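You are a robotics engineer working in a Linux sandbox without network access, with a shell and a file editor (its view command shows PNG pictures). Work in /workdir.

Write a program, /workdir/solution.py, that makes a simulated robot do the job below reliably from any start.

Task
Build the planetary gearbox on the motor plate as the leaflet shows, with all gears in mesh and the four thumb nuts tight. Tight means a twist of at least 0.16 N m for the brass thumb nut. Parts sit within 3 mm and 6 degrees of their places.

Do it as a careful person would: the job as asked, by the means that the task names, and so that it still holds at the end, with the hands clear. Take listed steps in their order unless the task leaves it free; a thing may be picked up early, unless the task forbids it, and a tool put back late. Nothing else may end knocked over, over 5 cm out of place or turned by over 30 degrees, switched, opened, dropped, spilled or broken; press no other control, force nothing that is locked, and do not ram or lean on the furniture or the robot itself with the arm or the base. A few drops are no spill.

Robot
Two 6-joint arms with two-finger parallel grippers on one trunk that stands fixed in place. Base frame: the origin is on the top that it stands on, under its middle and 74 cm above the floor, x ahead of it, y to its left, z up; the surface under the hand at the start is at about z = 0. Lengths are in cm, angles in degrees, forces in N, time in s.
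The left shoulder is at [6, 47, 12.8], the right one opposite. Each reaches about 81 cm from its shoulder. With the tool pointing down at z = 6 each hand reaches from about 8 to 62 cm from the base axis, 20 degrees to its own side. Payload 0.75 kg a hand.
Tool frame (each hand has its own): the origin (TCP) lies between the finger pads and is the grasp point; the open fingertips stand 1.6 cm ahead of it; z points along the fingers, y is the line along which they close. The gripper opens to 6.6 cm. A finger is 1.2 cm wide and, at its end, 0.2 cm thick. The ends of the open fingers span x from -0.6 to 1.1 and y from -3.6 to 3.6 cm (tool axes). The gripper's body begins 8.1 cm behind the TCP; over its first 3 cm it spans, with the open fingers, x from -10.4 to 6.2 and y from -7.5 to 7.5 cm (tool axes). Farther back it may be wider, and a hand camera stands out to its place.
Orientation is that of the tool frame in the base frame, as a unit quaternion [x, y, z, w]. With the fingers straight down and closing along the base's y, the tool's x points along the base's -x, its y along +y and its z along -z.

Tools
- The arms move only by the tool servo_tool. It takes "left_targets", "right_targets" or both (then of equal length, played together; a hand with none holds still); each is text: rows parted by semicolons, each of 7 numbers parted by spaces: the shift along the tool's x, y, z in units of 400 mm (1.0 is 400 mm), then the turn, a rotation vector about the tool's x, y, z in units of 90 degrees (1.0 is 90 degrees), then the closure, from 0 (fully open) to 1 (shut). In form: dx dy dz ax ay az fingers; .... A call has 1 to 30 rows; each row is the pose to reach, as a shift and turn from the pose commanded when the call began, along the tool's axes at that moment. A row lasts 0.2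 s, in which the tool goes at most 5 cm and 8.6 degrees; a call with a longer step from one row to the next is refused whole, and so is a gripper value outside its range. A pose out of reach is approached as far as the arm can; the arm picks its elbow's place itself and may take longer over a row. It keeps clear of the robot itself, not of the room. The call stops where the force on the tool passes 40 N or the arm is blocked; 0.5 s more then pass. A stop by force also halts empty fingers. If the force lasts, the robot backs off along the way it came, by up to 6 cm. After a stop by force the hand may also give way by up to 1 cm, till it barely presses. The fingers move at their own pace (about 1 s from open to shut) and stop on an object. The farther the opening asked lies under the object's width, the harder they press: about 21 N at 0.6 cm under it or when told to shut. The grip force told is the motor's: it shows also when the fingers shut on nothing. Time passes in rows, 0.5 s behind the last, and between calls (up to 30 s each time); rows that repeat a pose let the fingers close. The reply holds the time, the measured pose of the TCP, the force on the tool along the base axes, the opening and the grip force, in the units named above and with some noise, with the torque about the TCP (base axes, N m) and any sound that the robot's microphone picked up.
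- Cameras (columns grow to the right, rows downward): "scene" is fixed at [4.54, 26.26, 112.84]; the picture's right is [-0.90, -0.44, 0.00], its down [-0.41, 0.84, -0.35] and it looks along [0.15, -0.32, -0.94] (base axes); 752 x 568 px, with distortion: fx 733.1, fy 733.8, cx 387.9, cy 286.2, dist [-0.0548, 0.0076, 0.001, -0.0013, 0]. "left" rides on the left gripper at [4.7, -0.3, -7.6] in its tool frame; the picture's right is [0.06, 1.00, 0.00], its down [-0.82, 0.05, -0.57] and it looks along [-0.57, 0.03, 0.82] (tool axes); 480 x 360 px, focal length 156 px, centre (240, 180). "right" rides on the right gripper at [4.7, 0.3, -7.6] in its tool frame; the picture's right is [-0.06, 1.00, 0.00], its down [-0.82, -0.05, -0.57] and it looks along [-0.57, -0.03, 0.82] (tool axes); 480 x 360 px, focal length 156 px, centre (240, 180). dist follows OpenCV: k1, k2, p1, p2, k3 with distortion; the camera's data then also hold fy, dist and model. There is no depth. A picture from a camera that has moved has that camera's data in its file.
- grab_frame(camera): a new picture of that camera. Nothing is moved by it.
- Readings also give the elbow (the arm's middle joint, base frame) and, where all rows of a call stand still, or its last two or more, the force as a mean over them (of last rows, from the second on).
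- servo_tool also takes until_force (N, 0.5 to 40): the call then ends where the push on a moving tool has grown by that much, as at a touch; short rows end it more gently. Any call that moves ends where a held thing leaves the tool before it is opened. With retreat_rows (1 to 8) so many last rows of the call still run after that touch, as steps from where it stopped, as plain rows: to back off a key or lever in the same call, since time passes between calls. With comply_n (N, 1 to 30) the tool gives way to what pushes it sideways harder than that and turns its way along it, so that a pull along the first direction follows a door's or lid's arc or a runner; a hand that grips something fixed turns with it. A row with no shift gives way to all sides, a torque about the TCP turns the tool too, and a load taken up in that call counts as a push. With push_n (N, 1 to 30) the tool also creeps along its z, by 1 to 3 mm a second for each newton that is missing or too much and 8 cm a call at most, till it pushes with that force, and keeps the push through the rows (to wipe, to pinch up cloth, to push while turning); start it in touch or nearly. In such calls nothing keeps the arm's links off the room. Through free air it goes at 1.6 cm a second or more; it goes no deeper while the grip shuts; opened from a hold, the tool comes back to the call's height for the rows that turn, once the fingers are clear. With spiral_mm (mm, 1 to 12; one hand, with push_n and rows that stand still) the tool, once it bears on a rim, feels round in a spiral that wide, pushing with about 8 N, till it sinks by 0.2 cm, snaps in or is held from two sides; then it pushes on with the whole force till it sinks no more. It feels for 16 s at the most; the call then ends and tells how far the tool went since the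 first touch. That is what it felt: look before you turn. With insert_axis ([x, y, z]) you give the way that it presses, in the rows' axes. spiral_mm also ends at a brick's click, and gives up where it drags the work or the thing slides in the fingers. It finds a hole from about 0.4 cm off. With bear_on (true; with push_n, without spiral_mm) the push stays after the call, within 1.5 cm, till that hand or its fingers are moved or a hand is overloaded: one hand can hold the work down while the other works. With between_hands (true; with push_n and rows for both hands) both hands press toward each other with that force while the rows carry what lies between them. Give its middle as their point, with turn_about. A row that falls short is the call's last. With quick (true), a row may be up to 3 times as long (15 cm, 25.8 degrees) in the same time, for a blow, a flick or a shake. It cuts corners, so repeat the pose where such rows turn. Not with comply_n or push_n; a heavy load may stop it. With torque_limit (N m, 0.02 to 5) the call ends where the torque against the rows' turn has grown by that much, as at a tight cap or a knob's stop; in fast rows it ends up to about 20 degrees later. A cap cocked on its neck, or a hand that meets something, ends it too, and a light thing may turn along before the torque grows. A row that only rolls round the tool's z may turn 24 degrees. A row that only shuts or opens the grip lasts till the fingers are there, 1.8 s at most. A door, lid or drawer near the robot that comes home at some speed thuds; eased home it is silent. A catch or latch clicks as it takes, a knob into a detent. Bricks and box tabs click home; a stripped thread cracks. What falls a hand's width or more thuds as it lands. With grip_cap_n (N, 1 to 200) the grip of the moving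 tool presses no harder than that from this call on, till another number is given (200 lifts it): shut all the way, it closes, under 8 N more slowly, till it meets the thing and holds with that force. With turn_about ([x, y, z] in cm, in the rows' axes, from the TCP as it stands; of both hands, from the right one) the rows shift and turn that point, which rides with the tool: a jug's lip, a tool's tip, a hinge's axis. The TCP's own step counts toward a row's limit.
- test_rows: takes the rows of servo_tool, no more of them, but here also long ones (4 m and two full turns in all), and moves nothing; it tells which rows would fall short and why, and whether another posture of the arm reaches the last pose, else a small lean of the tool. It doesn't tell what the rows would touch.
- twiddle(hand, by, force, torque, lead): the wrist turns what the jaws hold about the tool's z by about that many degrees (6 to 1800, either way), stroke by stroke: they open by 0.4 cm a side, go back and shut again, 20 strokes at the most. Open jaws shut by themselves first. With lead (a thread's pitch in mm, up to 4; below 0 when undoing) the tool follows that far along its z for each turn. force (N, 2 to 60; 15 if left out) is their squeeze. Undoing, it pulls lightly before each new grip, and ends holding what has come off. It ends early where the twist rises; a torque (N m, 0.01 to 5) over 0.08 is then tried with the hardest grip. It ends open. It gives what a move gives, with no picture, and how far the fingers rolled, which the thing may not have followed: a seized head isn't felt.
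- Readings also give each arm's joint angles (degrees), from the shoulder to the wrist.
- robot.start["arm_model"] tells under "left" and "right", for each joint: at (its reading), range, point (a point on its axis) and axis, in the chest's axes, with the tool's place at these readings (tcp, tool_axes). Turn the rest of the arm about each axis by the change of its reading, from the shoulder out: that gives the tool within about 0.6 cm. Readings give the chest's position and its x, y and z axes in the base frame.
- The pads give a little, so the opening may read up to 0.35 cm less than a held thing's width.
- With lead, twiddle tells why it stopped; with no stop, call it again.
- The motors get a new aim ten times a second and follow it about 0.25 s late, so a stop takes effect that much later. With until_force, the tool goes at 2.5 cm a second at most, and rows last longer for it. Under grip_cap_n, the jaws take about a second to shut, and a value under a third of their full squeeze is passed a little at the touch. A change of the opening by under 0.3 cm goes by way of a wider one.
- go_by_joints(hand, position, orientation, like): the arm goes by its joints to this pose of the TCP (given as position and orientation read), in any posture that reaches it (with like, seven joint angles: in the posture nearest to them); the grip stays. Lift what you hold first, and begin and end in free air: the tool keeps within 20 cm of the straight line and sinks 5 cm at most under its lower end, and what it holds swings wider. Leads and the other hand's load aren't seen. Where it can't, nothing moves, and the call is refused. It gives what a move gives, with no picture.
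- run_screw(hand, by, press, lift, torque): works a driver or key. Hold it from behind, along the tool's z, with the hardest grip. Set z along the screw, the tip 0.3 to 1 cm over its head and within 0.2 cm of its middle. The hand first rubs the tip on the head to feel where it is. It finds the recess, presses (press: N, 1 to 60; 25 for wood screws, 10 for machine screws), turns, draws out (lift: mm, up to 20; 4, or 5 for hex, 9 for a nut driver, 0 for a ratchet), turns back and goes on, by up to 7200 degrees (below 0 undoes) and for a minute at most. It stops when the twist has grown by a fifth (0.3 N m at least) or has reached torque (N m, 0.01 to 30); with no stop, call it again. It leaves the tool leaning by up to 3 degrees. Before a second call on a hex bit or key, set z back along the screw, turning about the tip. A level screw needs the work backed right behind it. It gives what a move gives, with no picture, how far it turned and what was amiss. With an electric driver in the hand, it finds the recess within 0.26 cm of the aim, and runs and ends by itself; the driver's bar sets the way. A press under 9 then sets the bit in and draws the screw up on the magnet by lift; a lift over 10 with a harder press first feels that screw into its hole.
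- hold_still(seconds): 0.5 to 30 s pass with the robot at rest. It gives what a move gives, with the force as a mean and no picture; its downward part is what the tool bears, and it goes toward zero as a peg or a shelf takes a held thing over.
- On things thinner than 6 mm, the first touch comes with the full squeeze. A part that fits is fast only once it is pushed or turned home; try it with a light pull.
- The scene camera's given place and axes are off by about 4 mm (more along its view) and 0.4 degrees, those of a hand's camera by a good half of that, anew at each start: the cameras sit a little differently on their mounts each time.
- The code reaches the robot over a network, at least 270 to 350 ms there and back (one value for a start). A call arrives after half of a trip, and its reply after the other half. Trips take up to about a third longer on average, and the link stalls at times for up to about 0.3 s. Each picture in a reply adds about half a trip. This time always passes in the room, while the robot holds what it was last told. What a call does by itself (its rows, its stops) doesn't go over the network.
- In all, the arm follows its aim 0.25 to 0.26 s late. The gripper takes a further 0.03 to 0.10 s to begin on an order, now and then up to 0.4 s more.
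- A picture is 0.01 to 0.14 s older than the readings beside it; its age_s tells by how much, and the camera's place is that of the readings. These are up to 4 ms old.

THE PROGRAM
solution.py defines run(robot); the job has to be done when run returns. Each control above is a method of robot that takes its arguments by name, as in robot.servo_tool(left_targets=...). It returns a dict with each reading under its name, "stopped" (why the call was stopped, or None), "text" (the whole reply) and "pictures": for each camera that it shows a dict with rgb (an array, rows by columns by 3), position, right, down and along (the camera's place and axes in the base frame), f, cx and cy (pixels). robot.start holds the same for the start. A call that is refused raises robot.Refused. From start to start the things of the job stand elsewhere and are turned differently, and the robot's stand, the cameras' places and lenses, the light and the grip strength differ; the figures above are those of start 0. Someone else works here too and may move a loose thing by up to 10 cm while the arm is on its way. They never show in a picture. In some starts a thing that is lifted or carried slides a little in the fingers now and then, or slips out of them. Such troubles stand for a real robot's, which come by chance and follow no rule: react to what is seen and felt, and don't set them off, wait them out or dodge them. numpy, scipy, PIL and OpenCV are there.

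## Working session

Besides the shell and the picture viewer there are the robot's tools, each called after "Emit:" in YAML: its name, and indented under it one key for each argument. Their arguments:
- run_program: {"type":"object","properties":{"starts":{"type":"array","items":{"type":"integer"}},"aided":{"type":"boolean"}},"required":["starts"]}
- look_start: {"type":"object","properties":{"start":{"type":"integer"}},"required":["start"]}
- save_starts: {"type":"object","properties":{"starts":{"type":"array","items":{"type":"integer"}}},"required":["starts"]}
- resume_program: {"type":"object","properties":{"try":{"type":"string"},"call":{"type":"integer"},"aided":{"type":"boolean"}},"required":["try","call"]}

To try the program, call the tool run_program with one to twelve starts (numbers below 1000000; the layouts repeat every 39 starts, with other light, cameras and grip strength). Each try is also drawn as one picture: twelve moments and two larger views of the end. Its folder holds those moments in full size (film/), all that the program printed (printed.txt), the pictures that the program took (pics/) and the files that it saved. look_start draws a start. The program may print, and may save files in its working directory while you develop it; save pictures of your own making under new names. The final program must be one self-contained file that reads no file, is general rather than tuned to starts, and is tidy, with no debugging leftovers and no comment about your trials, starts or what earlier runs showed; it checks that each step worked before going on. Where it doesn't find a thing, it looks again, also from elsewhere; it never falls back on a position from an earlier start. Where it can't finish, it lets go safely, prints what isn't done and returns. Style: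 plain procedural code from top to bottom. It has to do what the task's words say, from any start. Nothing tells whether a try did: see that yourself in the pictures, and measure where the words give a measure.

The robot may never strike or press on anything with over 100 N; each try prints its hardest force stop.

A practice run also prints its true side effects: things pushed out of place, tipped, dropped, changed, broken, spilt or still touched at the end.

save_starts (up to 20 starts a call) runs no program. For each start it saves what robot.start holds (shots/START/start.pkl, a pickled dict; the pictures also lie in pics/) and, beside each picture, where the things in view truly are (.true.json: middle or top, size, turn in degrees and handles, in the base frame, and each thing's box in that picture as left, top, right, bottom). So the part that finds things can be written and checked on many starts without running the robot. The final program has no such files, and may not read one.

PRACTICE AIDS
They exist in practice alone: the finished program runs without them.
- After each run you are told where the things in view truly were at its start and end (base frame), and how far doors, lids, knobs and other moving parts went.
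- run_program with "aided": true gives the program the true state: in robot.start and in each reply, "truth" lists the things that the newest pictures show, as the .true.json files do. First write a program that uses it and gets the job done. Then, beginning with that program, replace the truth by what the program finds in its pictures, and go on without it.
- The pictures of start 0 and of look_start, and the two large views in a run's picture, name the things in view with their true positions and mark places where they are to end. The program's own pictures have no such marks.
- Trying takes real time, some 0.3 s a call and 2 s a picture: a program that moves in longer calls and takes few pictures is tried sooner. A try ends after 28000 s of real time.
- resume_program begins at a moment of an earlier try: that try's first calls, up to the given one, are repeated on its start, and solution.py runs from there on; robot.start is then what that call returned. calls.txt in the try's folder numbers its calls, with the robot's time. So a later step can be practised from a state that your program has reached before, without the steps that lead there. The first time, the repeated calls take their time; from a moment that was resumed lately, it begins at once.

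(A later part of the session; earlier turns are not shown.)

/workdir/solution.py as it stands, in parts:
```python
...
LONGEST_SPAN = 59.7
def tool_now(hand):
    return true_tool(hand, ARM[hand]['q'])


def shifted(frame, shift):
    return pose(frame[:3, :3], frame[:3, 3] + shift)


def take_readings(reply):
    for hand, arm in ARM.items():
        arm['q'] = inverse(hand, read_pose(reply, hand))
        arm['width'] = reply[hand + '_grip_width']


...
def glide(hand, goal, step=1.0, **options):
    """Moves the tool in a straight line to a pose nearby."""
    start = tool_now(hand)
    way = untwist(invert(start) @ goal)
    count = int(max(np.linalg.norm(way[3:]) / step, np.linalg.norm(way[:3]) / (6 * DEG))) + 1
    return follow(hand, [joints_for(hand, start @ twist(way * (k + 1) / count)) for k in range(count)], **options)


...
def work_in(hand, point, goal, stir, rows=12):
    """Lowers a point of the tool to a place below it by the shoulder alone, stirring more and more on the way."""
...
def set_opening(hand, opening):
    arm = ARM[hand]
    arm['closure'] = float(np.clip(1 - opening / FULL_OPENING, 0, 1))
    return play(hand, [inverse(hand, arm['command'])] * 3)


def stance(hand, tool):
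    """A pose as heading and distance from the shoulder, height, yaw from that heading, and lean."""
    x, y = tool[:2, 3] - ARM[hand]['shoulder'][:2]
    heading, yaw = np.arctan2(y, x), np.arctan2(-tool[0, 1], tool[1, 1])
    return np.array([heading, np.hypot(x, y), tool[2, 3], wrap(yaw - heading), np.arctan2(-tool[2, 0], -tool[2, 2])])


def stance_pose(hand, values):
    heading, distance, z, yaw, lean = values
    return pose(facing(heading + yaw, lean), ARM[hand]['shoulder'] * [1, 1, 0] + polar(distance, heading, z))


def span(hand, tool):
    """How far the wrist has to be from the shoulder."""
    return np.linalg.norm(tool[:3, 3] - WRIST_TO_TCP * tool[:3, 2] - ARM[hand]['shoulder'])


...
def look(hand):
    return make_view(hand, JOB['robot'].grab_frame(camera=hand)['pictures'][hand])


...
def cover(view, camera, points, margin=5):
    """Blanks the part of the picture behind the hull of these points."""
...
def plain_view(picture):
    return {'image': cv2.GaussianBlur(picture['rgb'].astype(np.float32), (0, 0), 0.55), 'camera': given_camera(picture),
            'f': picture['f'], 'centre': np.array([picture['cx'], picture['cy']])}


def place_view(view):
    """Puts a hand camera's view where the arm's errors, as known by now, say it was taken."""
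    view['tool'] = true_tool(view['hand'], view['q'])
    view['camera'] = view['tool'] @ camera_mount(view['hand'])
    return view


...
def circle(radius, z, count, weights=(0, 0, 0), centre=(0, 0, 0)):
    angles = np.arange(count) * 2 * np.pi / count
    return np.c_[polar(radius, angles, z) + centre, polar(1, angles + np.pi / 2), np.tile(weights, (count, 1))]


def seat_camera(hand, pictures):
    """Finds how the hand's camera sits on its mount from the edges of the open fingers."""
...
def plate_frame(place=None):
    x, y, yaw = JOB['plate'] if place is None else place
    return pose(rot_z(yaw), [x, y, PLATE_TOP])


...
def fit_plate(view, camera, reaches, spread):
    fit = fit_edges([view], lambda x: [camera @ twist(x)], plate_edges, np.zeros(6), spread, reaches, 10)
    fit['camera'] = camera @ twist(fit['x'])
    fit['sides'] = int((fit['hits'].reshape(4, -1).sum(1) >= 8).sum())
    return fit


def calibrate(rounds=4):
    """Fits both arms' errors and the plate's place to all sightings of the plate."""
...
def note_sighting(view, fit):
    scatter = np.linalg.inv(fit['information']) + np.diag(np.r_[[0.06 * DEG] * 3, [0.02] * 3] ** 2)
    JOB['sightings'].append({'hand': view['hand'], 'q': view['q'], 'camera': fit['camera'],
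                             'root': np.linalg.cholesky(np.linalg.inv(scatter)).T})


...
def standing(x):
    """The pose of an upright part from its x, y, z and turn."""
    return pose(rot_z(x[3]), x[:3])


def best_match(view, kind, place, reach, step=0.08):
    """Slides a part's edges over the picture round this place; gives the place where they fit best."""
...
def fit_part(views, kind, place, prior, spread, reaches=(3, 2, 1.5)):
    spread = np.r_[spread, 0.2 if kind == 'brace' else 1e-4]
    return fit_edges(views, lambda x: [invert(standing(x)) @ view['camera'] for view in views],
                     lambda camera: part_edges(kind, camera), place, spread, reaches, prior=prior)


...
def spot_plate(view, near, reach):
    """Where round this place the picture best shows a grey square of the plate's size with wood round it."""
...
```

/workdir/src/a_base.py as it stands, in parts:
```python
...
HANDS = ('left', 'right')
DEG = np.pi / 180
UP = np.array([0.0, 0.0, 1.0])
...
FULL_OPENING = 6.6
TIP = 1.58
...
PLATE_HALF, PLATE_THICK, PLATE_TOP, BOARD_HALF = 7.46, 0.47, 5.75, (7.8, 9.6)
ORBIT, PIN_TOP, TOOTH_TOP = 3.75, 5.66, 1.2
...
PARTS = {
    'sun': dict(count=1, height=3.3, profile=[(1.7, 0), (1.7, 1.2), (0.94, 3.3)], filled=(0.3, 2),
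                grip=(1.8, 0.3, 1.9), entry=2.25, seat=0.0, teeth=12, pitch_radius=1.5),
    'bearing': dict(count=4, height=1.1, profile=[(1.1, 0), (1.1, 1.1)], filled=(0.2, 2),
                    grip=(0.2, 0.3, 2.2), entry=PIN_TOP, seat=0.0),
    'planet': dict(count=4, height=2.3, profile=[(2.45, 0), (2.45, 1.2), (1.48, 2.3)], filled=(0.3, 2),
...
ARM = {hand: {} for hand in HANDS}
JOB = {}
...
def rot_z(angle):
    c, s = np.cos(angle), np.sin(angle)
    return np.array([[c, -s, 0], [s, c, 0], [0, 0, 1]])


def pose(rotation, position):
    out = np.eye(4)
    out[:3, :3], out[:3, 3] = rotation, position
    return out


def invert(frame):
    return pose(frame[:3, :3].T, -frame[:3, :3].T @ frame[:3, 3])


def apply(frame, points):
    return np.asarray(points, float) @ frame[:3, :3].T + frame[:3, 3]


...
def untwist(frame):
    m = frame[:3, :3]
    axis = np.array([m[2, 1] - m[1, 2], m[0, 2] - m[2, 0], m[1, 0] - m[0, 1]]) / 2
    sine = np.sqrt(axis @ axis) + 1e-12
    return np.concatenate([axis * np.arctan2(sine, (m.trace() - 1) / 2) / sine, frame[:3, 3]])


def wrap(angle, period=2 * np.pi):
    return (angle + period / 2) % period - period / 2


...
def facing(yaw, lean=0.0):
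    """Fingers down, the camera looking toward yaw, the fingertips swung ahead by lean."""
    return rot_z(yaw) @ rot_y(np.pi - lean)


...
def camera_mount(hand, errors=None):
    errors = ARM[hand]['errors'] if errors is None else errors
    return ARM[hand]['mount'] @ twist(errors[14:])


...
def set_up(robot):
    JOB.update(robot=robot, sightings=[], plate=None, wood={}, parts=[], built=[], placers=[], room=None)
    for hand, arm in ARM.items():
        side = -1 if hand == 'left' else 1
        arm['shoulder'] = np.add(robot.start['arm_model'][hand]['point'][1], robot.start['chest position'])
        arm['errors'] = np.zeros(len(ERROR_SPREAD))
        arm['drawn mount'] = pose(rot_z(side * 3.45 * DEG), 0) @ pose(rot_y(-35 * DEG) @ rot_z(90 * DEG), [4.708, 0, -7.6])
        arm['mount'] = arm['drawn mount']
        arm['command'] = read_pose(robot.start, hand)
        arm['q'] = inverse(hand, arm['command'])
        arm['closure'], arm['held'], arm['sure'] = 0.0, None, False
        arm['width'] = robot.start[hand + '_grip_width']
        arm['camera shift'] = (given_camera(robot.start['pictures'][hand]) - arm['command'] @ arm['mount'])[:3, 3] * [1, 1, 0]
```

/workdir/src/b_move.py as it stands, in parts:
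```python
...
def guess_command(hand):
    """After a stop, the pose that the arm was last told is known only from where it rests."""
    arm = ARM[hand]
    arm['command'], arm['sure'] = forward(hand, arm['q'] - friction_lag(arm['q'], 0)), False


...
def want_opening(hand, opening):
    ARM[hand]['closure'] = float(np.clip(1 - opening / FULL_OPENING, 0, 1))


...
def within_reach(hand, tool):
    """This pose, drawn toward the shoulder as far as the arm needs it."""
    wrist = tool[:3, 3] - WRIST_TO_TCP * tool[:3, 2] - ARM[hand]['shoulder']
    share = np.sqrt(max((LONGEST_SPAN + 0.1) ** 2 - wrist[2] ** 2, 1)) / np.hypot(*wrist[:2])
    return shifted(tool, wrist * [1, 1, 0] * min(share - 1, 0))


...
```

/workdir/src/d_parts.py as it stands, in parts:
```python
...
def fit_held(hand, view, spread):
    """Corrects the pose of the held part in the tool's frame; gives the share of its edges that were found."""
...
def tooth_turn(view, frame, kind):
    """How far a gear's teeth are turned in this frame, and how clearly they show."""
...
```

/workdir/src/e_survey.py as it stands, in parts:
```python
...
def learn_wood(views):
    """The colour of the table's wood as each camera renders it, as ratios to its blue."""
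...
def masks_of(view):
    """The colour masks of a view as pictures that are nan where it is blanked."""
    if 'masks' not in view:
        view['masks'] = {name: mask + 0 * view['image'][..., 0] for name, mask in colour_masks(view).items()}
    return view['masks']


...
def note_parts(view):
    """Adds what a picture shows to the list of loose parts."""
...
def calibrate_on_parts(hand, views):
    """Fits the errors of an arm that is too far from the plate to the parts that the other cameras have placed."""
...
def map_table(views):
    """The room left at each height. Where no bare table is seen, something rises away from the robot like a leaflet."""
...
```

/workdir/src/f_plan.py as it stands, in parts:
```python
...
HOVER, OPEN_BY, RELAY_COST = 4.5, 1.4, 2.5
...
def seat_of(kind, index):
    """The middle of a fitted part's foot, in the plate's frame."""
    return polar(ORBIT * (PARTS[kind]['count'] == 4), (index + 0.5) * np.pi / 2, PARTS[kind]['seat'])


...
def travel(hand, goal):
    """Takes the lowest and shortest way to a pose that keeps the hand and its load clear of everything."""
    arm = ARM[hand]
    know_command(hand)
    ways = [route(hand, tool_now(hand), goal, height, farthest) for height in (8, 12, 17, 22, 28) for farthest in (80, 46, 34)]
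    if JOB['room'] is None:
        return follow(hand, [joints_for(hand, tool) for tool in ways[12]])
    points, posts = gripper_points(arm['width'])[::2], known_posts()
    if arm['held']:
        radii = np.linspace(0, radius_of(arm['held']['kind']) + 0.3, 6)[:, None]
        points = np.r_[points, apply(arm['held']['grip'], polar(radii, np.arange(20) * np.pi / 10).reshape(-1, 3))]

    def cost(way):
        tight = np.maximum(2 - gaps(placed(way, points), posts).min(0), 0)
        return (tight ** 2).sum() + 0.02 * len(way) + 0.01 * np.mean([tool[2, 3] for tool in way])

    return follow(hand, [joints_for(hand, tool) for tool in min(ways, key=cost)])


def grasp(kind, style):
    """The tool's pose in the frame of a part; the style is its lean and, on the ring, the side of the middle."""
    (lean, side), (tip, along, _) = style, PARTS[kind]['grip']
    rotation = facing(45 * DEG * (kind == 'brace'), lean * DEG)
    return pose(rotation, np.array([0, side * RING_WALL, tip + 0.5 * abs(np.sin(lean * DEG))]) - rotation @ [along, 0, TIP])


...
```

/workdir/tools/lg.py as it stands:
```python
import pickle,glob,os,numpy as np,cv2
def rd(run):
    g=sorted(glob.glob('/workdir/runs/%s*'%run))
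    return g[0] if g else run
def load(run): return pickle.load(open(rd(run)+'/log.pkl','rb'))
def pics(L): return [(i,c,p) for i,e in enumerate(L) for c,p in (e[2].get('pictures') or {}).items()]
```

```bash
cd /workdir; cat > src/g_start.py <<'E'


# ---------------------------------------------------------------- getting to know the table

SURVEY = ((30, 19), (-20, 19), (-70, 19), (-85, 46), (-45, 46), (-5, 46), (35, 46))


def outward(hand):
    return 1 if hand == 'left' else -1


def park(hand):
    want_opening(hand, FULL_OPENING)
    travel(hand, stance_pose(hand, [outward(hand) * 5 * DEG, 22, 24, 0, 0]))


def take_turn(hand):
    """Gets the other hand out of this one's way."""
    if JOB['busy'] not in (None, hand):
        park(JOB['busy'])
    JOB['busy'] = hand


def survey(turn=0):
    """Pictures of the whole table from both hands and, with the hands drawn back, from the scene camera."""
    views = []
    for hand in HANDS:
        take_turn(hand)
        want_opening(hand, FULL_OPENING)
        for heading, distance in SURVEY:
            travel(hand, stance_pose(hand, [outward(hand) * heading * DEG, distance, 29, turn * DEG, 10 * DEG]))
            views.append(look(hand))
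    take_turn(None)
    return views + [plain_view('scene', JOB['robot'].grab_frame(camera='scene')['pictures']['scene'])]


def plate_viewpoint(hand, back, z, yaw, lean):
    """A pose that looks at the plate from this far back, or from farther and higher if the arm is too short."""
    offset = JOB['plate'][:2] - ARM[hand]['shoulder'][:2]
    for short in np.arange(0, 40, 0.5):
        far = min(short / 10, 1)
        slant = np.clip(np.arctan2(back + short + 7, z + 6 * far) - 20 * DEG, lean * DEG, 40 * DEG)
        tool = stance_pose(hand, [np.arctan2(offset[1], offset[0]), np.hypot(*offset) - back - short, z + 6 * far,
                                  yaw * (1 - 0.6 * far) * DEG, slant])
        if span(hand, tool) < LONGEST_SPAN - 1:
            break
    return tool


def learn_arm(hand):
    """Looks at the plate from several sides to find the arm's errors; gives the pictures."""
    take_turn(hand)
    views, count = [], 0
    for viewpoint in ((0, 19, 0, 0), (1, 16, 70, 0), (1, 16, -70, 0), (3, 16, 0, 20), (12, 24, 0, 0), (2, 18, 35, -10), (2, 18, -35, 10)):
        travel(hand, plate_viewpoint(hand, *viewpoint))
        views.append(look(hand))
        place = spot_plate(views[-1], JOB['plate'], (8, 8))[0]
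        fit = fit_plate(views[-1], invert(plate_frame(place)) @ views[-1]['camera'], (12, 8, 4, 2, 2),
                        np.r_[[0.08] * 3, [1.5] * 3] / (1 + (count > 0)))
        say(hand, 'plate', place, fit['x'] * [57, 57, 57, 1, 1, 1], fit['sides'], round(fit['share'], 2))
        if fit['sides'] >= 3 and fit['share'] > 0.68:
            note_sighting(views[-1], fit)
            calibrate()
            count += 1
        if count == 5:
            break
    if count >= 3:
        JOB['placers'].append(hand)
    say(hand, ARM[hand]['errors'][:6] / DEG, JOB['plate'])
    return views


def get_ready():
    """Finds the plate, the arms' errors, the parts and what stands in the way; False if the plate isn't found."""
    for hand in HANDS:
        seat_camera(hand, [JOB['robot'].start['pictures'][hand]])
        park(hand)
    for turn in (0, 40):
        views = survey(turn)
        learn_wood(views)
        guesses = [spot_plate(view, [30, 5], (17, 45)) for view in views]
        JOB['plate'] = JOB['plate guess'] = max(guesses, key=lambda guess: guess[1])[0]
        for hand in HANDS:
            if np.hypot(*(JOB['plate'] - ARM[hand]['shoulder'])[:2]) < 69:
                views += learn_arm(hand)
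        if JOB['placers']:
            break
        JOB['sightings'].clear()
    else:
        return False
    scene, (guess, _) = views[2 * len(SURVEY)], guesses[-1]
    JOB['scene shift'] = (JOB['plate'] - guess) * [1, 1, 0] * (np.hypot(*(JOB['plate'] - guess)[:2]) < 3)
    scene['camera'] = shifted(scene['camera'], JOB['scene shift'])
    for name in sorted(HANDS + ('scene',), key=lambda name: (name not in JOB['placers'], name != 'scene')):
        own = [view for view in views if view['name'] == name]
        if name in HANDS and name not in JOB['placers']:
            calibrate_on_parts(name, [place_view(view) for view in own])
        for view in own:
            note_parts(view if view is scene else place_view(view))
    map_table(views)
    return True
E
cat > src/h_job.py <<'E'


# ---------------------------------------------------------------- handling the parts

def forget(part):
    JOB['parts'] = [other for other in JOB['parts'] if other is not part]


def holds(hand):
    held = ARM[hand]['held']
    return held is not None and -0.5 < ARM[hand]['width'] - PARTS[held['kind']]['grip'][2] < 0.35


def carry_to(hand, frame, move=glide):
    """Brings the held part to a pose; False if it is no longer held."""
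    move(hand, within_reach(hand, frame @ invert(ARM[hand]['held']['grip'])))
    return holds(hand)


def let_go(hand, height):
    """Opens the fingers a little and raises their tips to this height."""
    arm = ARM[hand]
    set_opening(hand, max(arm['width'], PARTS[arm['held']['kind']]['grip'][2]) + 0.8)
    arm['held'] = None
    rise(hand, height)


def rise(hand, height):
    tool = tool_now(hand)
    glide(hand, within_reach(hand, shifted(tool, UP * max(height + TIP - tool[2, 3], 0))), 1.5)


def locate(hand, kind, place, reach, spread):
    """Where a picture taken now shows a part that stands near this place, or None."""
    view = look(hand)
    fit = fit_part([view], kind, best_match(view, kind, place, reach), place, [1, 1, spread])
    say('   locate', fit['x'][:3], round(fit['x'][3] / DEG, 1), round(fit['share'], 2), int(fit['seen'].sum()), len(fit['seen']), 'by', fit['x'][:3] - place[:3])
    return view, fit['x'] if fit['share'] > 0.55 and fit['seen'].mean() > 0.3 else None


def pick(part, hand, style, turn):
    """Takes a part from the table; False if it isn't there or isn't held."""
    arm, kind = ARM[hand], part['kind']
    hold, place, listed = grasp(kind, style), np.r_[part['place'], turn], part['place']
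    part['tries'] += 1
    want_opening(hand, PARTS[kind]['grip'][2] + OPEN_BY)
    travel(hand, within_reach(hand, shifted(standing(place) @ hold, UP * HOVER)))
    view, place = locate(hand, kind, place, 1.5, 0.25 if hand in JOB['placers'] else 0.6)
    if place is None:
        forget(part)
    note_parts(view)
    if place is None:
        return False
    part['place'] = place[:3] * [1, 1, 0]
    if np.linalg.norm(part['place'] - listed) > 1.2:
        return False
    for _ in range(3):
        glide(hand, standing(place) @ hold)
        place = locate(hand, kind, place, 0.5, 0.2)[1]
        if place is None:
            rise(hand, HOVER + 1)
            return False
        grip = invert(tool_now(hand)) @ standing(place)
        miss = (grip @ hold)[:3, 3]
        say('   miss', miss)
        if (abs(miss) < [0.2, 0.3, 0.22]).all():
            break
    set_opening(hand, 0)
    grip[1, 3] = invert(hold)[1, 3]
    arm['held'] = {'kind': kind, 'grip': grip}
    if holds(hand):
        glide(hand, shifted(tool_now(hand), UP * 2.5))
    if not holds(hand):
        say('   NOT HELD', arm['width'])
        let_go(hand, HOVER + 1)
        return False
    forget(part)
    view = look(hand)
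    fit_held(hand, view, [0.2, 0.1, 0.15])
    find_teeth(hand, view)
    return True


def find_teeth(hand, view):
    """Turns the frame of a held gear so that its x points at a tooth."""
    held = ARM[hand]['held']
    if held['kind'] in ('planet', 'ring'):
        turn, strength = tooth_turn(view, view['tool'] @ held['grip'], held['kind'])
        say('   teeth', round(turn / DEG, 2), round(strength, 1))
        held['grip'] = held['grip'] @ pose(rot_z(turn), 0)


def put_down(hand, spot, turn):
    """Stands the held part on the table and lists it there."""
    kind = ARM[hand]['held']['kind']
    if not (carry_to(hand, standing(np.r_[spot + UP * HOVER, turn]), travel) and carry_to(hand, standing(np.r_[spot + UP * 0.6, turn]))):
        return None
    carry_to(hand, standing(np.r_[spot - UP * 0.3, turn]))
    frame = tool_now(hand) @ ARM[hand]['held']['grip']
    let_go(hand, HOVER + 1)
    JOB['parts'].append({'kind': kind, 'place': frame[:3, 3] * [1, 1, 0], 'evidence': 20, 'weight': 1e-3, 'tries': 0,
                         'arms': 1e-3 * np.exp(4j * turn)})
    return JOB['parts'][-1]


def see_plate(hand):
    """A new picture, and the plate's pose as this arm now finds it."""
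    view, held = look(hand), ARM[hand]['held']
    bare = dict(view, image=view['image'].copy())
    bare['image'][cv2.dilate(np.uint8(masks_of(view)['ring'] > 0), np.ones((5, 5))) > 0] = np.nan
    if held and held['kind'] != 'ring':
        rim = np.concatenate([circle(radius + 0.2, z, 16)[:, :3] for radius, z in PARTS[held['kind']]['profile']])
        cover(bare, camera_mount(hand), apply(held['grip'], rim))
    fit = fit_plate(bare, invert(plate_frame()) @ view['camera'], (7, 4, 2, 2), np.r_[[0.5 * DEG] * 3, [0.25] * 3])
    say('   plate', fit['x'] * [57, 57, 57, 1, 1, 1], fit['sides'], round(fit['share'], 2), int(fit['seen'].sum()))
    return view, view['camera'] @ invert(fit['camera'])


def meshing_turn(kind, index, turn):
    """The turn near this one at which a gear's teeth fall between those of the gears already there."""
    toward = (index + 0.5) * np.pi / 2
    if kind == 'planet':
        wanted = toward + np.pi - (np.pi - (toward - JOB['sun turn']) * 12) / 18
    elif kind == 'ring':
        wanted = toward + (toward - JOB['sun turn']) * 12 / 48
    else:
        return turn
    return turn + wrap(wanted - turn, 2 * np.pi / PARTS[kind]['teeth'])


def fit_on(hand, index, turn):
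    """Lowers the held part to its seat; True when it is there."""
    held = ARM[hand]['held']
    kind, plate = held['kind'], plate_frame()
    entry, seat, gear = PARTS[kind]['entry'], seat_of(kind, index), kind in ('planet', 'ring')

    def at(height):
        return plate @ standing(np.r_[seat[:2], height, meshing_turn(kind, index, turn - JOB['plate'][2])])

    def now():
        return (invert(plate) @ tool_now(hand) @ held['grip'])[:3, 3] - seat * [1, 1, 0]

    if not carry_to(hand, at(PIN_TOP + 2), travel):
        return False
    view, plate = see_plate(hand)
    fit_held(hand, view, [0.2, 0.1, 0.2])
    if entry < PIN_TOP and not carry_to(hand, at(PIN_TOP + 0.6)):
        return False
    for attempt in range(6):
        if not carry_to(hand, at(entry + 0.6)):
            return False
        view, plate = see_plate(hand)
        fit_held(hand, view, [0.1, 0.05, 0.1])
        say('   above', now(), np.array(rel(plate, hand, kind, index, turn)), tru(kind, at(0)))
        work_in(hand, held['grip'][:3, 3], at(entry - 0.45)[:3, 3], 0.25 + 0.05 * attempt, gear * (1 + attempt) * DEG)
        say('   worked', now(), force(hand))
        if kind == 'nut' or now()[2] < entry - 0.3:
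            break
    else:
        return False
    if kind == 'nut':
        return screw_down(hand, now)
    carry_to(hand, at(seat[2] - 0.2))
    view, plate = see_plate(hand)
    fit_held(hand, view, [0.1, 0.05, 0.2])
    say('   down', now(), force(hand), tru(kind, at(0)))
    return holds(hand) and now()[2] < seat[2] + 0.25


def screw_down(hand, now):
    for _ in range(4):
        reply = JOB['robot'].twiddle(hand=hand, by=1800, lead=1.25, torque=0.25)
        take_readings(reply)
        guess_command(hand)
        want_opening(hand, ARM[hand]['width'])
        say('   twiddled', now(), ARM[hand]['width'], reply['text'][:0])
        if 'twist' in str(reply['stopped']) + str({k: v for k, v in reply.items() if k not in ('text', 'truth')}):
            break
    return True


def check_seat(hand, kind, index):
    """Looks at a part that has been let go; gives how far it stands over its seat, or None if it isn't there."""
    view, plate = see_plate(hand)
    view = dict(view, camera=invert(plate) @ view['camera'])
    place = np.r_[seat_of(kind, index), 45 * DEG]
    fit = fit_part([view], kind, place, place, [0.05, 0.05, 0.5], (5, 3, 2, 1.5))
    say('   seated', fit['x'][:3] - place[:3], round(fit['share'], 2), tru(kind, plate @ standing(place)))
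    if kind in ('sun', 'planet'):
        JOB['sun turn'], strength = tooth_turn(view, np.eye(4), 'sun')
        say('   sun turn', round(JOB['sun turn'] / DEG, 2), round(strength, 1), tru('sun', plate))
    return fit['x'][2] - place[2] if fit['share'] > 0.4 else None


def search(kind, near):
    """Looks for a part again: first from over the place where it was, then all over the table."""
    def known():
        return sum(part['kind'] == kind and part['evidence'] > 0.25 for part in JOB['parts'])

    before = known()
    if near is not None:
        hand = min(HANDS, key=lambda one: np.hypot(*(near - ARM[one]['shoulder'])[:2]))
        take_turn(hand)
        want_opening(hand, FULL_OPENING)
        for yaw in (0, 90, -90):
            heading, distance = stance(hand, pose(facing(0), near))[:2]
            travel(hand, within_reach(hand, stance_pose(hand, [heading, max(distance, 19), 25, yaw * DEG, 5 * DEG])))
            note_parts(look(hand))
            if known() > before:
                return
    JOB['surveys'] += 1
    for view in survey((0, 50, -50)[JOB['surveys'] % 3]):
        note_parts(dict(view, camera=shifted(view['camera'], JOB['scene shift'] * (view['name'] == 'scene'))))


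def add_part(kind):
    """Makes one move toward getting one more part of this kind onto the plate."""
    move = choose_move(kind)
    if move is None:
        return search(kind, None)
    part, (hand, style) = move['part'], move['key']
    say('MOVE', kind, part['place'][:2], hand, style, move.get('index', move.get('spot')), round(move['cost'], 1), tru(kind, pose(np.eye(3), part['place'])))
    take_turn(hand)
    if not pick(part, hand, style, move['turn']):
        if not any(other is part for other in JOB['parts']):
            search(kind, part['place'])
    elif 'spot' in move:
        moved = put_down(hand, move['spot'], move['end_turn'])
        moved['relays'] = part.get('relays', 0) + 1
    elif fit_on(hand, move['index'], move['end_turn']):
        let_go(hand, PLATE_TOP + PIN_TOP + 1)
        check_seat(hand, kind, move['index'])
        JOB['built'].append((kind, move['index']))
    else:
        raise RuntimeError('fit failed')


def build():
    for kind, part in PARTS.items():
        for _ in range(5 * part['count'] + 3):
            if sum(done == kind for done, index in JOB['built']) < part['count']:
                add_part(kind)
    take_turn(None)
E
python - <<'E'
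s=open('/workdir/src/f_plan.py').read()
s=s.replace("ways[12]","ways[6]")
open('/workdir/src/f_plan.py','w').write(s)
s=open('/workdir/src/a_base.py').read()
s=s.replace("room=None)","room=None, busy=None, surveys=0)")
open('/workdir/src/a_base.py','w').write(s)
E
cat > src/z_dev.py <<'E'

import pickle, traceback, time, os
LOG = []
OUT = open('trace.txt', 'a')
np.set_printoptions(precision=2, suppress=True, linewidth=220)
NAMES = {'sun': 'sun gear', 'planet': 'planet gear', 'spacer': 'pin spacer', 'bearing': 'planet bearing', 'ring': 'ring gear', 'brace': 'cross brace', 'nut': 'brass thumb nut'}
DEV = {'first': 0}
def say(*a): print('%4d' % (len(LOG) - 1 + DEV['first']), *a, file=OUT, flush=True)
class Spy:
    def __init__(s, robot): s.r = robot; s.start = robot.start; s.Refused = robot.Refused; s.truth = robot.start.get('truth') or []; s.last = robot.start; LOG.append(('start', {}, robot.start))
    def __getattr__(s, name):
        def f(**k):
            r = getattr(s.r, name)(**k)
            e = dict(r)
            if r.get('pictures'): e['pictures'] = {c: dict(p, rgb=cv2.imencode('.png', p['rgb'])[1]) for c, p in r['pictures'].items()}
            LOG.append((name, k, e, {h: {n: (v.copy() if hasattr(v, 'copy') else v) for n, v in ARM[h].items()} for h in HANDS}, JOB.get('plate')))
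            if r.get('truth'): s.truth = r['truth']
            if 'clock' in r: s.last = r
            odd = {a: b for a, b in r.items() if not a.startswith(('left_', 'right_', 'chest', 'text', 'truth', 'pictures', 'clock', 'left joints', 'right joints', 'stopped', 'taken', 'stops so'))}
            if r['stopped'] or odd: say('!!', name, r['stopped'], odd)
            return r
        return f
def tru(kind, frame):
    T = [t for t in JOB['robot'].truth if t['name'] == NAMES[kind]]
    if not T: return ''
    t = min(T, key=lambda t: np.hypot(*(np.array(t['centre'][:2]) - frame[:2, 3])))
    return 'TRUE %s yaw %s tilt %s z %s' % (t['centre'][:2], t['yaw'], t['tilt'], t['foot_top_z'][0])
def rel(plate, hand, kind, index, turn):
    m = invert(plate @ standing(np.r_[0, 0, 0, meshing_turn(kind, index, turn - JOB['plate'][2])])) @ tool_now(hand) @ ARM[hand]['held']['grip']
    return untwist(m)[:3] / DEG
def force(h): return JOB['robot'].last[h + '_wrist_force']
def checkpoint():
    job = {k: v for k, v in JOB.items() if k not in ('robot', 'room')}
    if not DEV.get('room'): DEV['room'] = 1; np.savez_compressed('room.npz', room=JOB['room'].clip(-30, 30).astype(np.float16))
    pickle.dump((ARM, job), open('state_%d.pkl' % (len(LOG) - 1 + DEV['first']), 'wb'))
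_choose = choose_move
def choose_move(kind):
    checkpoint(); say('t', JOB['robot'].last.get('clock')); return _choose(kind)
def restore(robot, run, call):
    arm, job = pickle.load(open('/workdir/runs/%s/state_%d.pkl' % (run, call), 'rb'))
    JOB.update(job, robot=robot, room=np.load('/workdir/runs/%s/room.npz' % run)['room'].astype(np.float32)); DEV['first'] = call
    for h in HANDS: ARM[h].update(arm[h])
def run(robot):
    try: main(Spy(robot))
    except Exception: say(traceback.format_exc()); print("crashed")
    finally: pickle.dump(LOG, open('log.pkl', 'wb'))
E
cat > exp/full.py <<'E'

def main(robot):
    set_up(robot)
    get_ready()
    say({k: ['%.1f' % p['evidence'] for p in JOB['parts'] if p['kind'] == k] for k in PARTS})
    build()
E
cat > mk.sh <<'E'
#!/bin/bash
cd /workdir; cat src/[a-y]_*.py "$@" src/z_dev.py > solution.py; python -m py_compile solution.py
E
python - <<'E'
s=open('/workdir/tools/lg.py').read()
s=s.replace("def load(run): return pickle.load(open(rd(run)+'/log.pkl','rb'))","""def load(run):
    L=pickle.load(open(rd(run)+'/log.pkl','rb'))
    for e in L:
        for p in (e[2].get('pictures') or {}).values():
            if p['rgb'].ndim<3: p['rgb']=cv2.imdecode(p['rgb'],1)
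    return L""").replace("g=sorted(glob.glob('/workdir/runs/%s*'%run))","g=sorted(glob.glob('/workdir/runs/%s'%run)) or sorted(glob.glob('/workdir/runs/%s*'%run))")
open('/workdir/tools/lg.py','w').write(s)
E
./mk.sh exp/full.py; python -m pyflakes solution.py 2>&1 | head; df -h /workdir | tail -1; du -sh runs
```

```text
python3.13: No module named pyflakes
/dev/vda        252G  2.5G   79G   4% /
914M	runs
```

Emit:
run_program:
  starts: [5,12,33]
  aided: true

```text
start 5: the program ran to its end; ended at 283 s after 165 calls; force stops 0; side effects: gb planet is still touched; picture: runs/019_start5/film.png
truly, at the start (base frame, cm): sun gear middle [35.4, -18.3, 1.7], turned -172.0 degrees; planet gear middle [44.3, -36.1, 1.2], turned -99.0 degrees; pin spacer middle [25.4, -12.8, 1.3], turned -55.0 degrees; planet bearing middle [44.8, -27.5, 0.6], turned 134.0 degrees; planet gear middle [27.2, -22.3, 1.2], turned -1.0 degrees; pin spacer middle [36.7, -31.2, 1.3], turned 161.0 degrees; planet bearing middle [33.9, -35.9, 0.6], turned -59.0 degrees; planet gear middle [19.2, -12.5, 1.2], turned 118.0 degrees; pin spacer middle [48.8, -21.6, 1.3], turned 63.0 degrees; planet bearing middle [30.0, -29.7, 0.6], turned -64.0 degrees; planet gear middle [45.9, 2.5, 1.2], turned -118.0 degrees; pin spacer middle [47.0, -17.7, 1.3], turned 116.0 degrees; ring gear middle [22.5, 19.9, 1.2], turned -50.0 degrees; cross brace middle [39.4, 35.6, 0.5], turned -178.0 degrees; brass thumb nut middle [10.8, 33.4, 0.9], turned -144.0 degrees; brass thumb nut middle [16.6, -0.4, 0.9], turned -172.0 degrees
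truly, at the end (base frame, cm): sun gear middle [33.5, 0.0, 7.6], turned -129.0 degrees; planet bearing middle [30.8, -2.6, 6.5], turned -110.0 degrees; planet gear middle [44.3, -36.1, 1.2], turned -99.0 degrees; pin spacer middle [25.4, -12.8, 1.3], turned -55.0 degrees; planet bearing middle [36.2, -2.6, 6.5], turned 90.0 degrees; planet gear middle [27.2, -22.3, 1.2], turned -1.0 degrees; pin spacer middle [36.7, -31.2, 1.3], turned 161.0 degrees; planet bearing middle [30.8, 2.6, 6.5], turned 29.0 degrees; planet gear middle [30.8, -2.6, 7.1], turned 91.0 degrees; pin spacer middle [48.8, -21.6, 1.3], turned 63.0 degrees; planet bearing middle [36.2, 2.7, 6.5], turned -27.0 degrees; planet gear middle [45.9, 2.5, 1.2], turned -118.0 degrees; pin spacer middle [47.0, -17.7, 1.3], turned 116.0 degrees; ring gear middle [22.5, 19.9, 1.2], turned -50.0 degrees; cross brace middle [39.4, 35.6, 0.5], turned -178.0 degrees; brass thumb nut middle [10.8, 33.4, 0.9], turned -144.0 degrees
crashed

start 12: the program ran to its end; ended at 334 s after 200 calls; force stops 0; side effects: gb planet is still touched; picture: runs/019_start12/film.png
truly, at the start (base frame, cm): sun gear middle [45.7, -13.7, 1.7], turned 161.0 degrees; planet bearing middle [19.7, -4.5, 0.6], turned -104.0 degrees; planet gear middle [36.1, -50.4, 1.2], turned 20.0 degrees; pin spacer middle [50.3, -43.9, 1.3], turned -97.0 degrees; planet bearing middle [47.5, -21.6, 0.6], turned 112.0 degrees; planet gear middle [46.7, -32.2, 1.2], turned -27.0 degrees; pin spacer middle [27.4, -23.6, 1.3], turned -156.0 degrees; planet bearing middle [20.0, -13.8, 0.6], turned -68.0 degrees; planet gear middle [41.7, 5.8, 1.2], turned -158.0 degrees; pin spacer middle [39.4, -20.8, 1.3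], turned -167.0 degrees; planet bearing middle [21.1, -32.4, 0.6], turned 5.0 degrees; planet gear middle [38.0, -27.2, 1.2], turned -179.0 degrees; pin spacer middle [36.3, -34.1, 1.3], turned 85.0 degrees; ring gear middle [15.3, 6.3, 1.2], turned 175.0 degrees; cross brace middle [35.9, 20.1, 0.5], turned 61.0 degrees; brass thumb nut middle [12.5, 26.6, 0.9], turned -95.0 degrees
truly, at the end (base frame, cm): sun gear middle [33.5, -10.0, 7.6], turned -164.0 degrees; planet bearing middle [30.9, -7.3, 6.5], turned -75.0 degrees; planet gear middle [36.2, -7.3, 7.1], turned 75.0 degrees; pin spacer middle [50.3, -43.9, 1.3], turned -97.0 degrees; planet bearing middle [36.1, -12.7, 6.5], turned -169.0 degrees; planet gear middle [30.8, -7.3, 7.1], turned 46.0 degrees; pin spacer middle [27.4, -23.6, 1.3], turned -156.0 degrees; planet bearing middle [30.9, -12.6, 6.5], turned -93.0 degrees; planet gear middle [41.7, 5.8, 1.2], turned -158.0 degrees; pin spacer middle [39.4, -20.8, 1.3], turned -167.0 degrees; planet bearing middle [36.1, -7.3, 6.5], turned 34.0 degrees; planet gear middle [30.8, -12.7, 7.1], turned -147.0 degrees; pin spacer middle [36.3, -34.1, 1.3], turned 85.0 degrees; ring gear middle [15.3, 6.3, 1.2], turned 175.0 degrees; cross brace middle [35.9, 20.1, 0.5], turned 61.0 degrees; brass thumb nut middle [12.5, 26.6, 0.9], turned -95.0 degrees
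crashed

start 33: the program ran to its end; ended at 1698 s after 541 calls; force stops 0; side effects: none; picture: runs/019_start33/film.png
truly, at the start (base frame, cm): sun gear middle [8.4, -9.5, 1.7], turned 151.0 degrees; planet bearing middle [33.3, 3.2, 0.6], turned 57.0 degrees; planet gear middle [29.4, -5.1, 1.2], turned 176.0 degrees; pin spacer middle [21.6, -18.3, 1.3], turned 114.0 degrees; planet bearing middle [47.6, 16.7, 0.6], turned -92.0 degrees; planet gear middle [16.2, 15.6, 1.2], turned 2.0 degrees; pin spacer middle [42.4, -26.2, 1.3], turned -80.0 degrees; planet bearing middle [50.0, 4.1, 0.6], turned -101.0 degrees; planet gear middle [42.7, -1.2, 1.2], turned -42.0 degrees; pin spacer middle [9.7, 17.5, 1.3], turned -143.0 degrees; planet bearing middle [35.3, -8.1, 0.6], turned 32.0 degrees; planet gear middle [35.9, -20.7, 1.2], turned 70.0 degrees; pin spacer middle [46.8, -15.3, 1.3], turned 30.0 degrees; ring gear middle [38.7, 33.3, 1.2], turned -93.0 degrees; cross brace middle [34.9, 57.5, 0.5], turned 138.0 degrees; brass thumb nut middle [14.6, 21.6, 0.9], turned -107.0 degrees
truly, at the end (base frame, cm): sun gear middle [33.5, 15.0, 7.6], turned 152.0 degrees; planet gear middle [30.9, 17.7, 7.1], turned -167.0 degrees; pin spacer middle [36.1, 12.3, 8.4], turned 157.0 degrees; planet gear middle [36.1, 12.3, 7.1], turned 32.0 degrees; pin spacer middle [30.8, 17.6, 8.4], turned -6.0 degrees; planet gear middle [36.2, 17.6, 7.1], turned -98.0 degrees; pin spacer middle [36.2, 17.7, 8.4], turned -107.0 degrees; planet gear middle [30.9, 12.4, 7.1], turned 62.0 degrees; pin spacer middle [30.9, 12.3, 8.4], turned 78.0 degrees; ring gear middle [33.5, 15.0, 7.0], turned -73.0 degrees; cross brace middle [33.5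, 15.0, 10.2], turned 45.0 degrees; brass thumb nut middle [30.8, 12.3, 11.5], turned -97.0 degrees; brass thumb nut middle [36.2, 12.3, 11.5], turned -84.0 degrees; brass thumb nut middle [30.8, 17.7, 11.5], turned -104.0 degrees; brass thumb nut middle [36.2, 17.7, 11.5], turned 98.0 degrees; clamp nut middle [27.0, -55.0, 8.4], turned -90.0 degrees
```

```bash
cd /workdir; cut -c1-200 runs/019_start5/trace.txt | head -75; grep -v "^ *[0-9]* *plate" runs/019_start5/trace.txt | tail -28 | cut -c1-200
```

```text
  38 left plate [32.5  -0.75  0.  ] [ 0.82  2.24  4.88 -1.23  0.    0.52] 4 0.98
  40 left plate [33.29  0.33  0.  ] [-0.34 -1.03  1.79  0.17 -0.02 -0.01] 4 0.99
  43 left plate [33.49  0.62  0.  ] [-0.14 -0.24  0.56 -0.11 -0.14 -0.14] 4 0.96
  45 left plate [33.81  0.18  0.  ] [ 0.08 -0.29  0.52  0.26  0.02  0.13] 4 0.92
  47 left plate [33.79  0.56  0.  ] [ 0.01  0.03  0.25  0.3  -0.09 -0.02] 4 0.78
  47 left [-1.09  0.7   0.07  4.57  0.69  2.54] [33.54  0.33  0.  ]
  51 right plate [32.54  1.08  0.  ] [ 0.87 -2.19 -1.49  1.17  0.36  0.33] 4 0.99
  53 right plate [33.28  0.01  0.  ] [ 0.02  0.71 -0.2  -0.37 -0.   -0.07] 4 0.98
  56 right plate [32.9   0.19  0.  ] [-0.29  0.21 -0.85  0.29 -0.08 -0.06] 4 1.0
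  58 right plate [33.2   0.19  0.  ] [-0.02  0.71 -0.34 -0.27  0.12  0.24] 4 0.92
  60 right plate [33.11 -0.1   0.  ] [ 0.01  0.49 -0.65 -0.24  0.06  0.15] 4 0.81
  60 right [ 0.74  0.24 -0.06 -2.63  1.32  0.55] [33.01 -0.11 -0.01]
  60 {'sun': ['4.7'], 'bearing': ['3.8', '2.2', '2.4', '2.5'], 'planet': ['4.7', '1.6', '4.2', '2.5', '0.3'], 'ring': ['3.1'], 'spacer': ['0.1', '3.3', '0.5', '4.4', '2.6', '2.3'], 'brace': ['4.0'], '
  60 t 114.3
  60 MOVE sun [ 34.85 -18.39] right (0, 0) 0 1.3 TRUE [35.4, -18.3] yaw -172.0 tilt 0 z 0.0
  62    locate [ 34.99 -18.41  -0.04] 47.6 0.82 56 56 by [ 0.14 -0.03 -0.04]
  64    locate [ 34.98 -18.4   -0.09] 47.6 0.71 56 56 by [-0.01  0.01 -0.05]
  64    miss [-0.21  0.   -0.13]
  66    locate [ 34.96 -18.47   0.01] 47.6 0.75 56 56 by [-0.02 -0.06  0.1 ]
  66    miss [ 0.01 -0.03 -0.22]
  68    locate [ 34.93 -18.47   0.03] 47.6 0.75 56 56 by [-0.03 -0.01  0.03]
  68    miss [-0.1  -0.   -0.22]
  71    held [-0.17  0.83  0.    0.07 -0.03 -0.07] 0.75 1.78
  73    plate [ 0.01 -0.13  0.02  0.05 -0.01 -0.01] 3 0.99 131
  73    held [-0.32  0.06  0.    0.03 -0.02 -0.05] 0.83 1.78
  76    plate [-0.02 -0.1  -0.03  0.05  0.   -0.01] 4 0.94 125
  76    held [ 0.02  0.11  0.    0.   -0.   -0.01] 0.83 1.78
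  76    above [0.01 0.03 2.96] [ 0.05  0.31 -0.01] TRUE [33.5, 0.0] yaw -129.0 tilt 1 z 8.8
  77    worked [ 0.05 -0.04  1.51] [-2.4, -3.3, 0.5]
  79    plate [ 0.06  0.03  0.02 -0.    0.05  0.01] 3 0.96 75
  79    held [-0.13 -0.3  -0.   -0.   -0.    0.02] 0.86 1.78
  79    down [ 0.02 -0.    0.11] [3.6, 6.1, 2.4] TRUE [33.5, 0.0] yaw -129.0 tilt 2 z 5.9
  82    plate [-0.07 -0.11  0.    0.06  0.01 -0.05] 4 0.97 143
  82    seated [-0.03  0.01  0.15] 0.89 TRUE [33.5, 0.0] yaw -129.0 tilt 0 z 6.0
  82    sun turn -9.89 7.2 TRUE [33.5, 0.0] yaw -129.0 tilt 0 z 6.0
  82 t 146.4
  82 MOVE bearing [ 46.82 -11.49] right (10, 0) 2 0.5 TRUE [47.1, -11.3] yaw -115.0 tilt 0 z 0.0
  84    locate [ 46.67 -11.45  -0.  ] 39.4 1.0 64 64 by [-0.15  0.04 -0.  ]
  86    locate [ 46.7  -11.49  -0.01] 39.4 1.0 64 64 by [ 0.04 -0.04 -0.01]
  86    miss [-0.14 -0.05 -0.03]
  89    held [ 0.17  0.3   0.    0.01 -0.04 -0.03] 0.85 2.1
  91    plate [-0.03 -0.05 -0.05  0.06  0.01  0.01] 4 0.97 146
  91    held [-0.18 -0.45  0.   -0.04  0.01 -0.01] 0.92 2.1
  93    plate [-0.   -0.04 -0.09  0.07  0.02  0.02] 4 0.97 142
  93    held [-0.04  0.2  -0.    0.01 -0.   -0.02] 0.88 2.1
  93    above [-0.04 -0.11  6.1 ] [-0.02  0.22  0.06] TRUE [30.8, -2.8] yaw -110.0 tilt 1 z 12.0
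  94    worked [ 0.02 -0.02  5.03] [-0.6, 0.0, 0.1]
  96    plate [-0.03  0.09  0.06  0.1   0.02  0.03] 4 0.93 103
  96    held [-0.4  -0.64 -0.   -0.04  0.    0.06] 0.6 2.08
  96    down [0.01 0.06 0.09] [-0.7, -0.3, 8.4] TRUE [30.9, -2.6] yaw -110.0 tilt 0 z 5.9
  99    plate [ 0.02 -0.1  -0.07  0.11  0.03  0.05] 4 0.97 148
  99    seated [-0.    0.01  0.27] 0.81 TRUE [30.9, -2.6] yaw -110.0 tilt 0 z 6.0
  99 t 173.9
  99 MOVE bearing [ 44.68 -27.47] right (0, 0) 3 0.6 TRUE [44.8, -27.5] yaw 134.0 tilt 0 z 0.0
 101    locate [ 44.42 -27.66   0.  ] 29.0 1.0 64 64 by [-0.26 -0.2   0.  ]
 103    locate [ 44.38 -27.71   0.04] 29.0 1.0 64 64 by [-0.04 -0.05  0.03]
 103    miss [ 0.05  0.02 -0.07]
 106    held [ 0.36 -0.1  -0.    0.05 -0.02  0.02] 1.0 2.05
 108    plate [ 0.07 -0.13  0.02  0.02 -0.03 -0.02] 3 0.99 96
 108    held [ 0.17 -0.27  0.   -0.02  0.    0.04] 1.0 2.05
 110    plate [ 0.16 -0.02 -0.05  0.03 -0.01  0.02] 3 1.0 86
 110    held [ 0.23 -0.1   0.   -0.01  0.    0.01] 0.98 2.05
 110    above [-0.08 -0.13  5.95] [ 0.21  0.23 -0.03] TRUE [36.1, -2.8] yaw 89.0 tilt 0 z 11.8
 111    worked [-0.05  0.01  4.99] [-3.8, -5.1, -1.8]
 113    plate [ 0.18 -0.02 -0.1   0.04  0.02 -0.01] 2 0.91 64
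 113    held [-0.17 -0.82 -0.   -0.   -0.01  0.08] 0.76 2.05
 113    down [0.03 0.   0.21] [0.1, 0.3, 13.4] TRUE [36.2, -2.6] yaw 90.0 tilt 0 z 6.0
 116    plate [ 0.07 -0.16 -0.11  0.06 -0.03 -0.  ] 3 0.99 104
 116    seated [-0.01  0.04  0.35] 0.88 TRUE [36.2, -2.6] yaw 90.0 tilt 0 z 6.0
 116 t 202.3
 116 MOVE bearing [ 33.9  -35.89] right (0, 0) 1 0.6 TRUE [33.9, -35.9] yaw -59.0 tilt 0 z 0.0
 118    locate [ 33.57 -36.08   0.03] 377.2 1.0 64 64 by [-0.33 -0.19  0.03]
 120    locate [ 33.56 -36.12  -0.  ] 377.2 0.95 64 64 by [-0.   -0.04 -0.03]
 120    miss [ 0.03 -0.02  0.03]
 123    held [ 0.17  0.57 -0.   -0.03 -0.04  0.04] 0.72 2.05
 150    seated [ 0.03 -0.02  0.27] 0.88 TRUE [36.2, 2.7] yaw -27.0 tilt 0 z 6.0
 150 t 259.1
 150 MOVE planet [ 18.61 -12.58] right (0, 0) 2 0.0 TRUE [19.2, -12.5] yaw 118.0 tilt 0 z 0.0
 152    locate [ 18.74 -12.72  -0.04] 68.6 0.89 80 80 by [ 0.13 -0.14 -0.04]
 154    locate [ 18.73 -12.73  -0.06] 68.6 0.82 80 80 by [-0.01 -0.   -0.02]
 154    miss [-0.18  0.02  0.02]
 157    held [ 1.18 -0.92  0.    0.06 -0.01 -0.08] 0.74 2.88
 157    teeth 9.01 3.1
 159    held [-1.16 -0.27  0.   -0.   -0.03  0.03] 0.72 2.88
 162    held [-0.15 -1.15  0.    0.02  0.01  0.13] 0.62 2.88
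 162    above [-0.07 -0.1   1.79] [-0.06 -0.93  0.05] TRUE [30.7, -2.8] yaw 91.0 tilt 1 z 7.3
 163    worked [ 0.   -0.04  0.61] [-1.7, -2.7, 0.2]
 165    held [-0.42 -0.54 -0.   -0.01 -0.    0.04] 0.6 2.88
 165    down [0.01 0.07 0.28] [-3.0, -4.4, 7.8] TRUE [30.8, -2.6] yaw 91.0 tilt 1 z 5.9
 165 Traceback (most recent call last):
  File "solution.py", line 1334, in run
    try: main(Spy(robot))
         ~~~~^^^^^^^^^^^^
  File "solution.py", line 1290, in main
    build()
    ~~~~~^^
  File "solution.py", line 1283, in build
    add_part(kind)
    ~~~~~~~~^^^^^^
  File "solution.py", line 1276, in add_part
    raise RuntimeError('fit failed')
RuntimeError: fit failed
```

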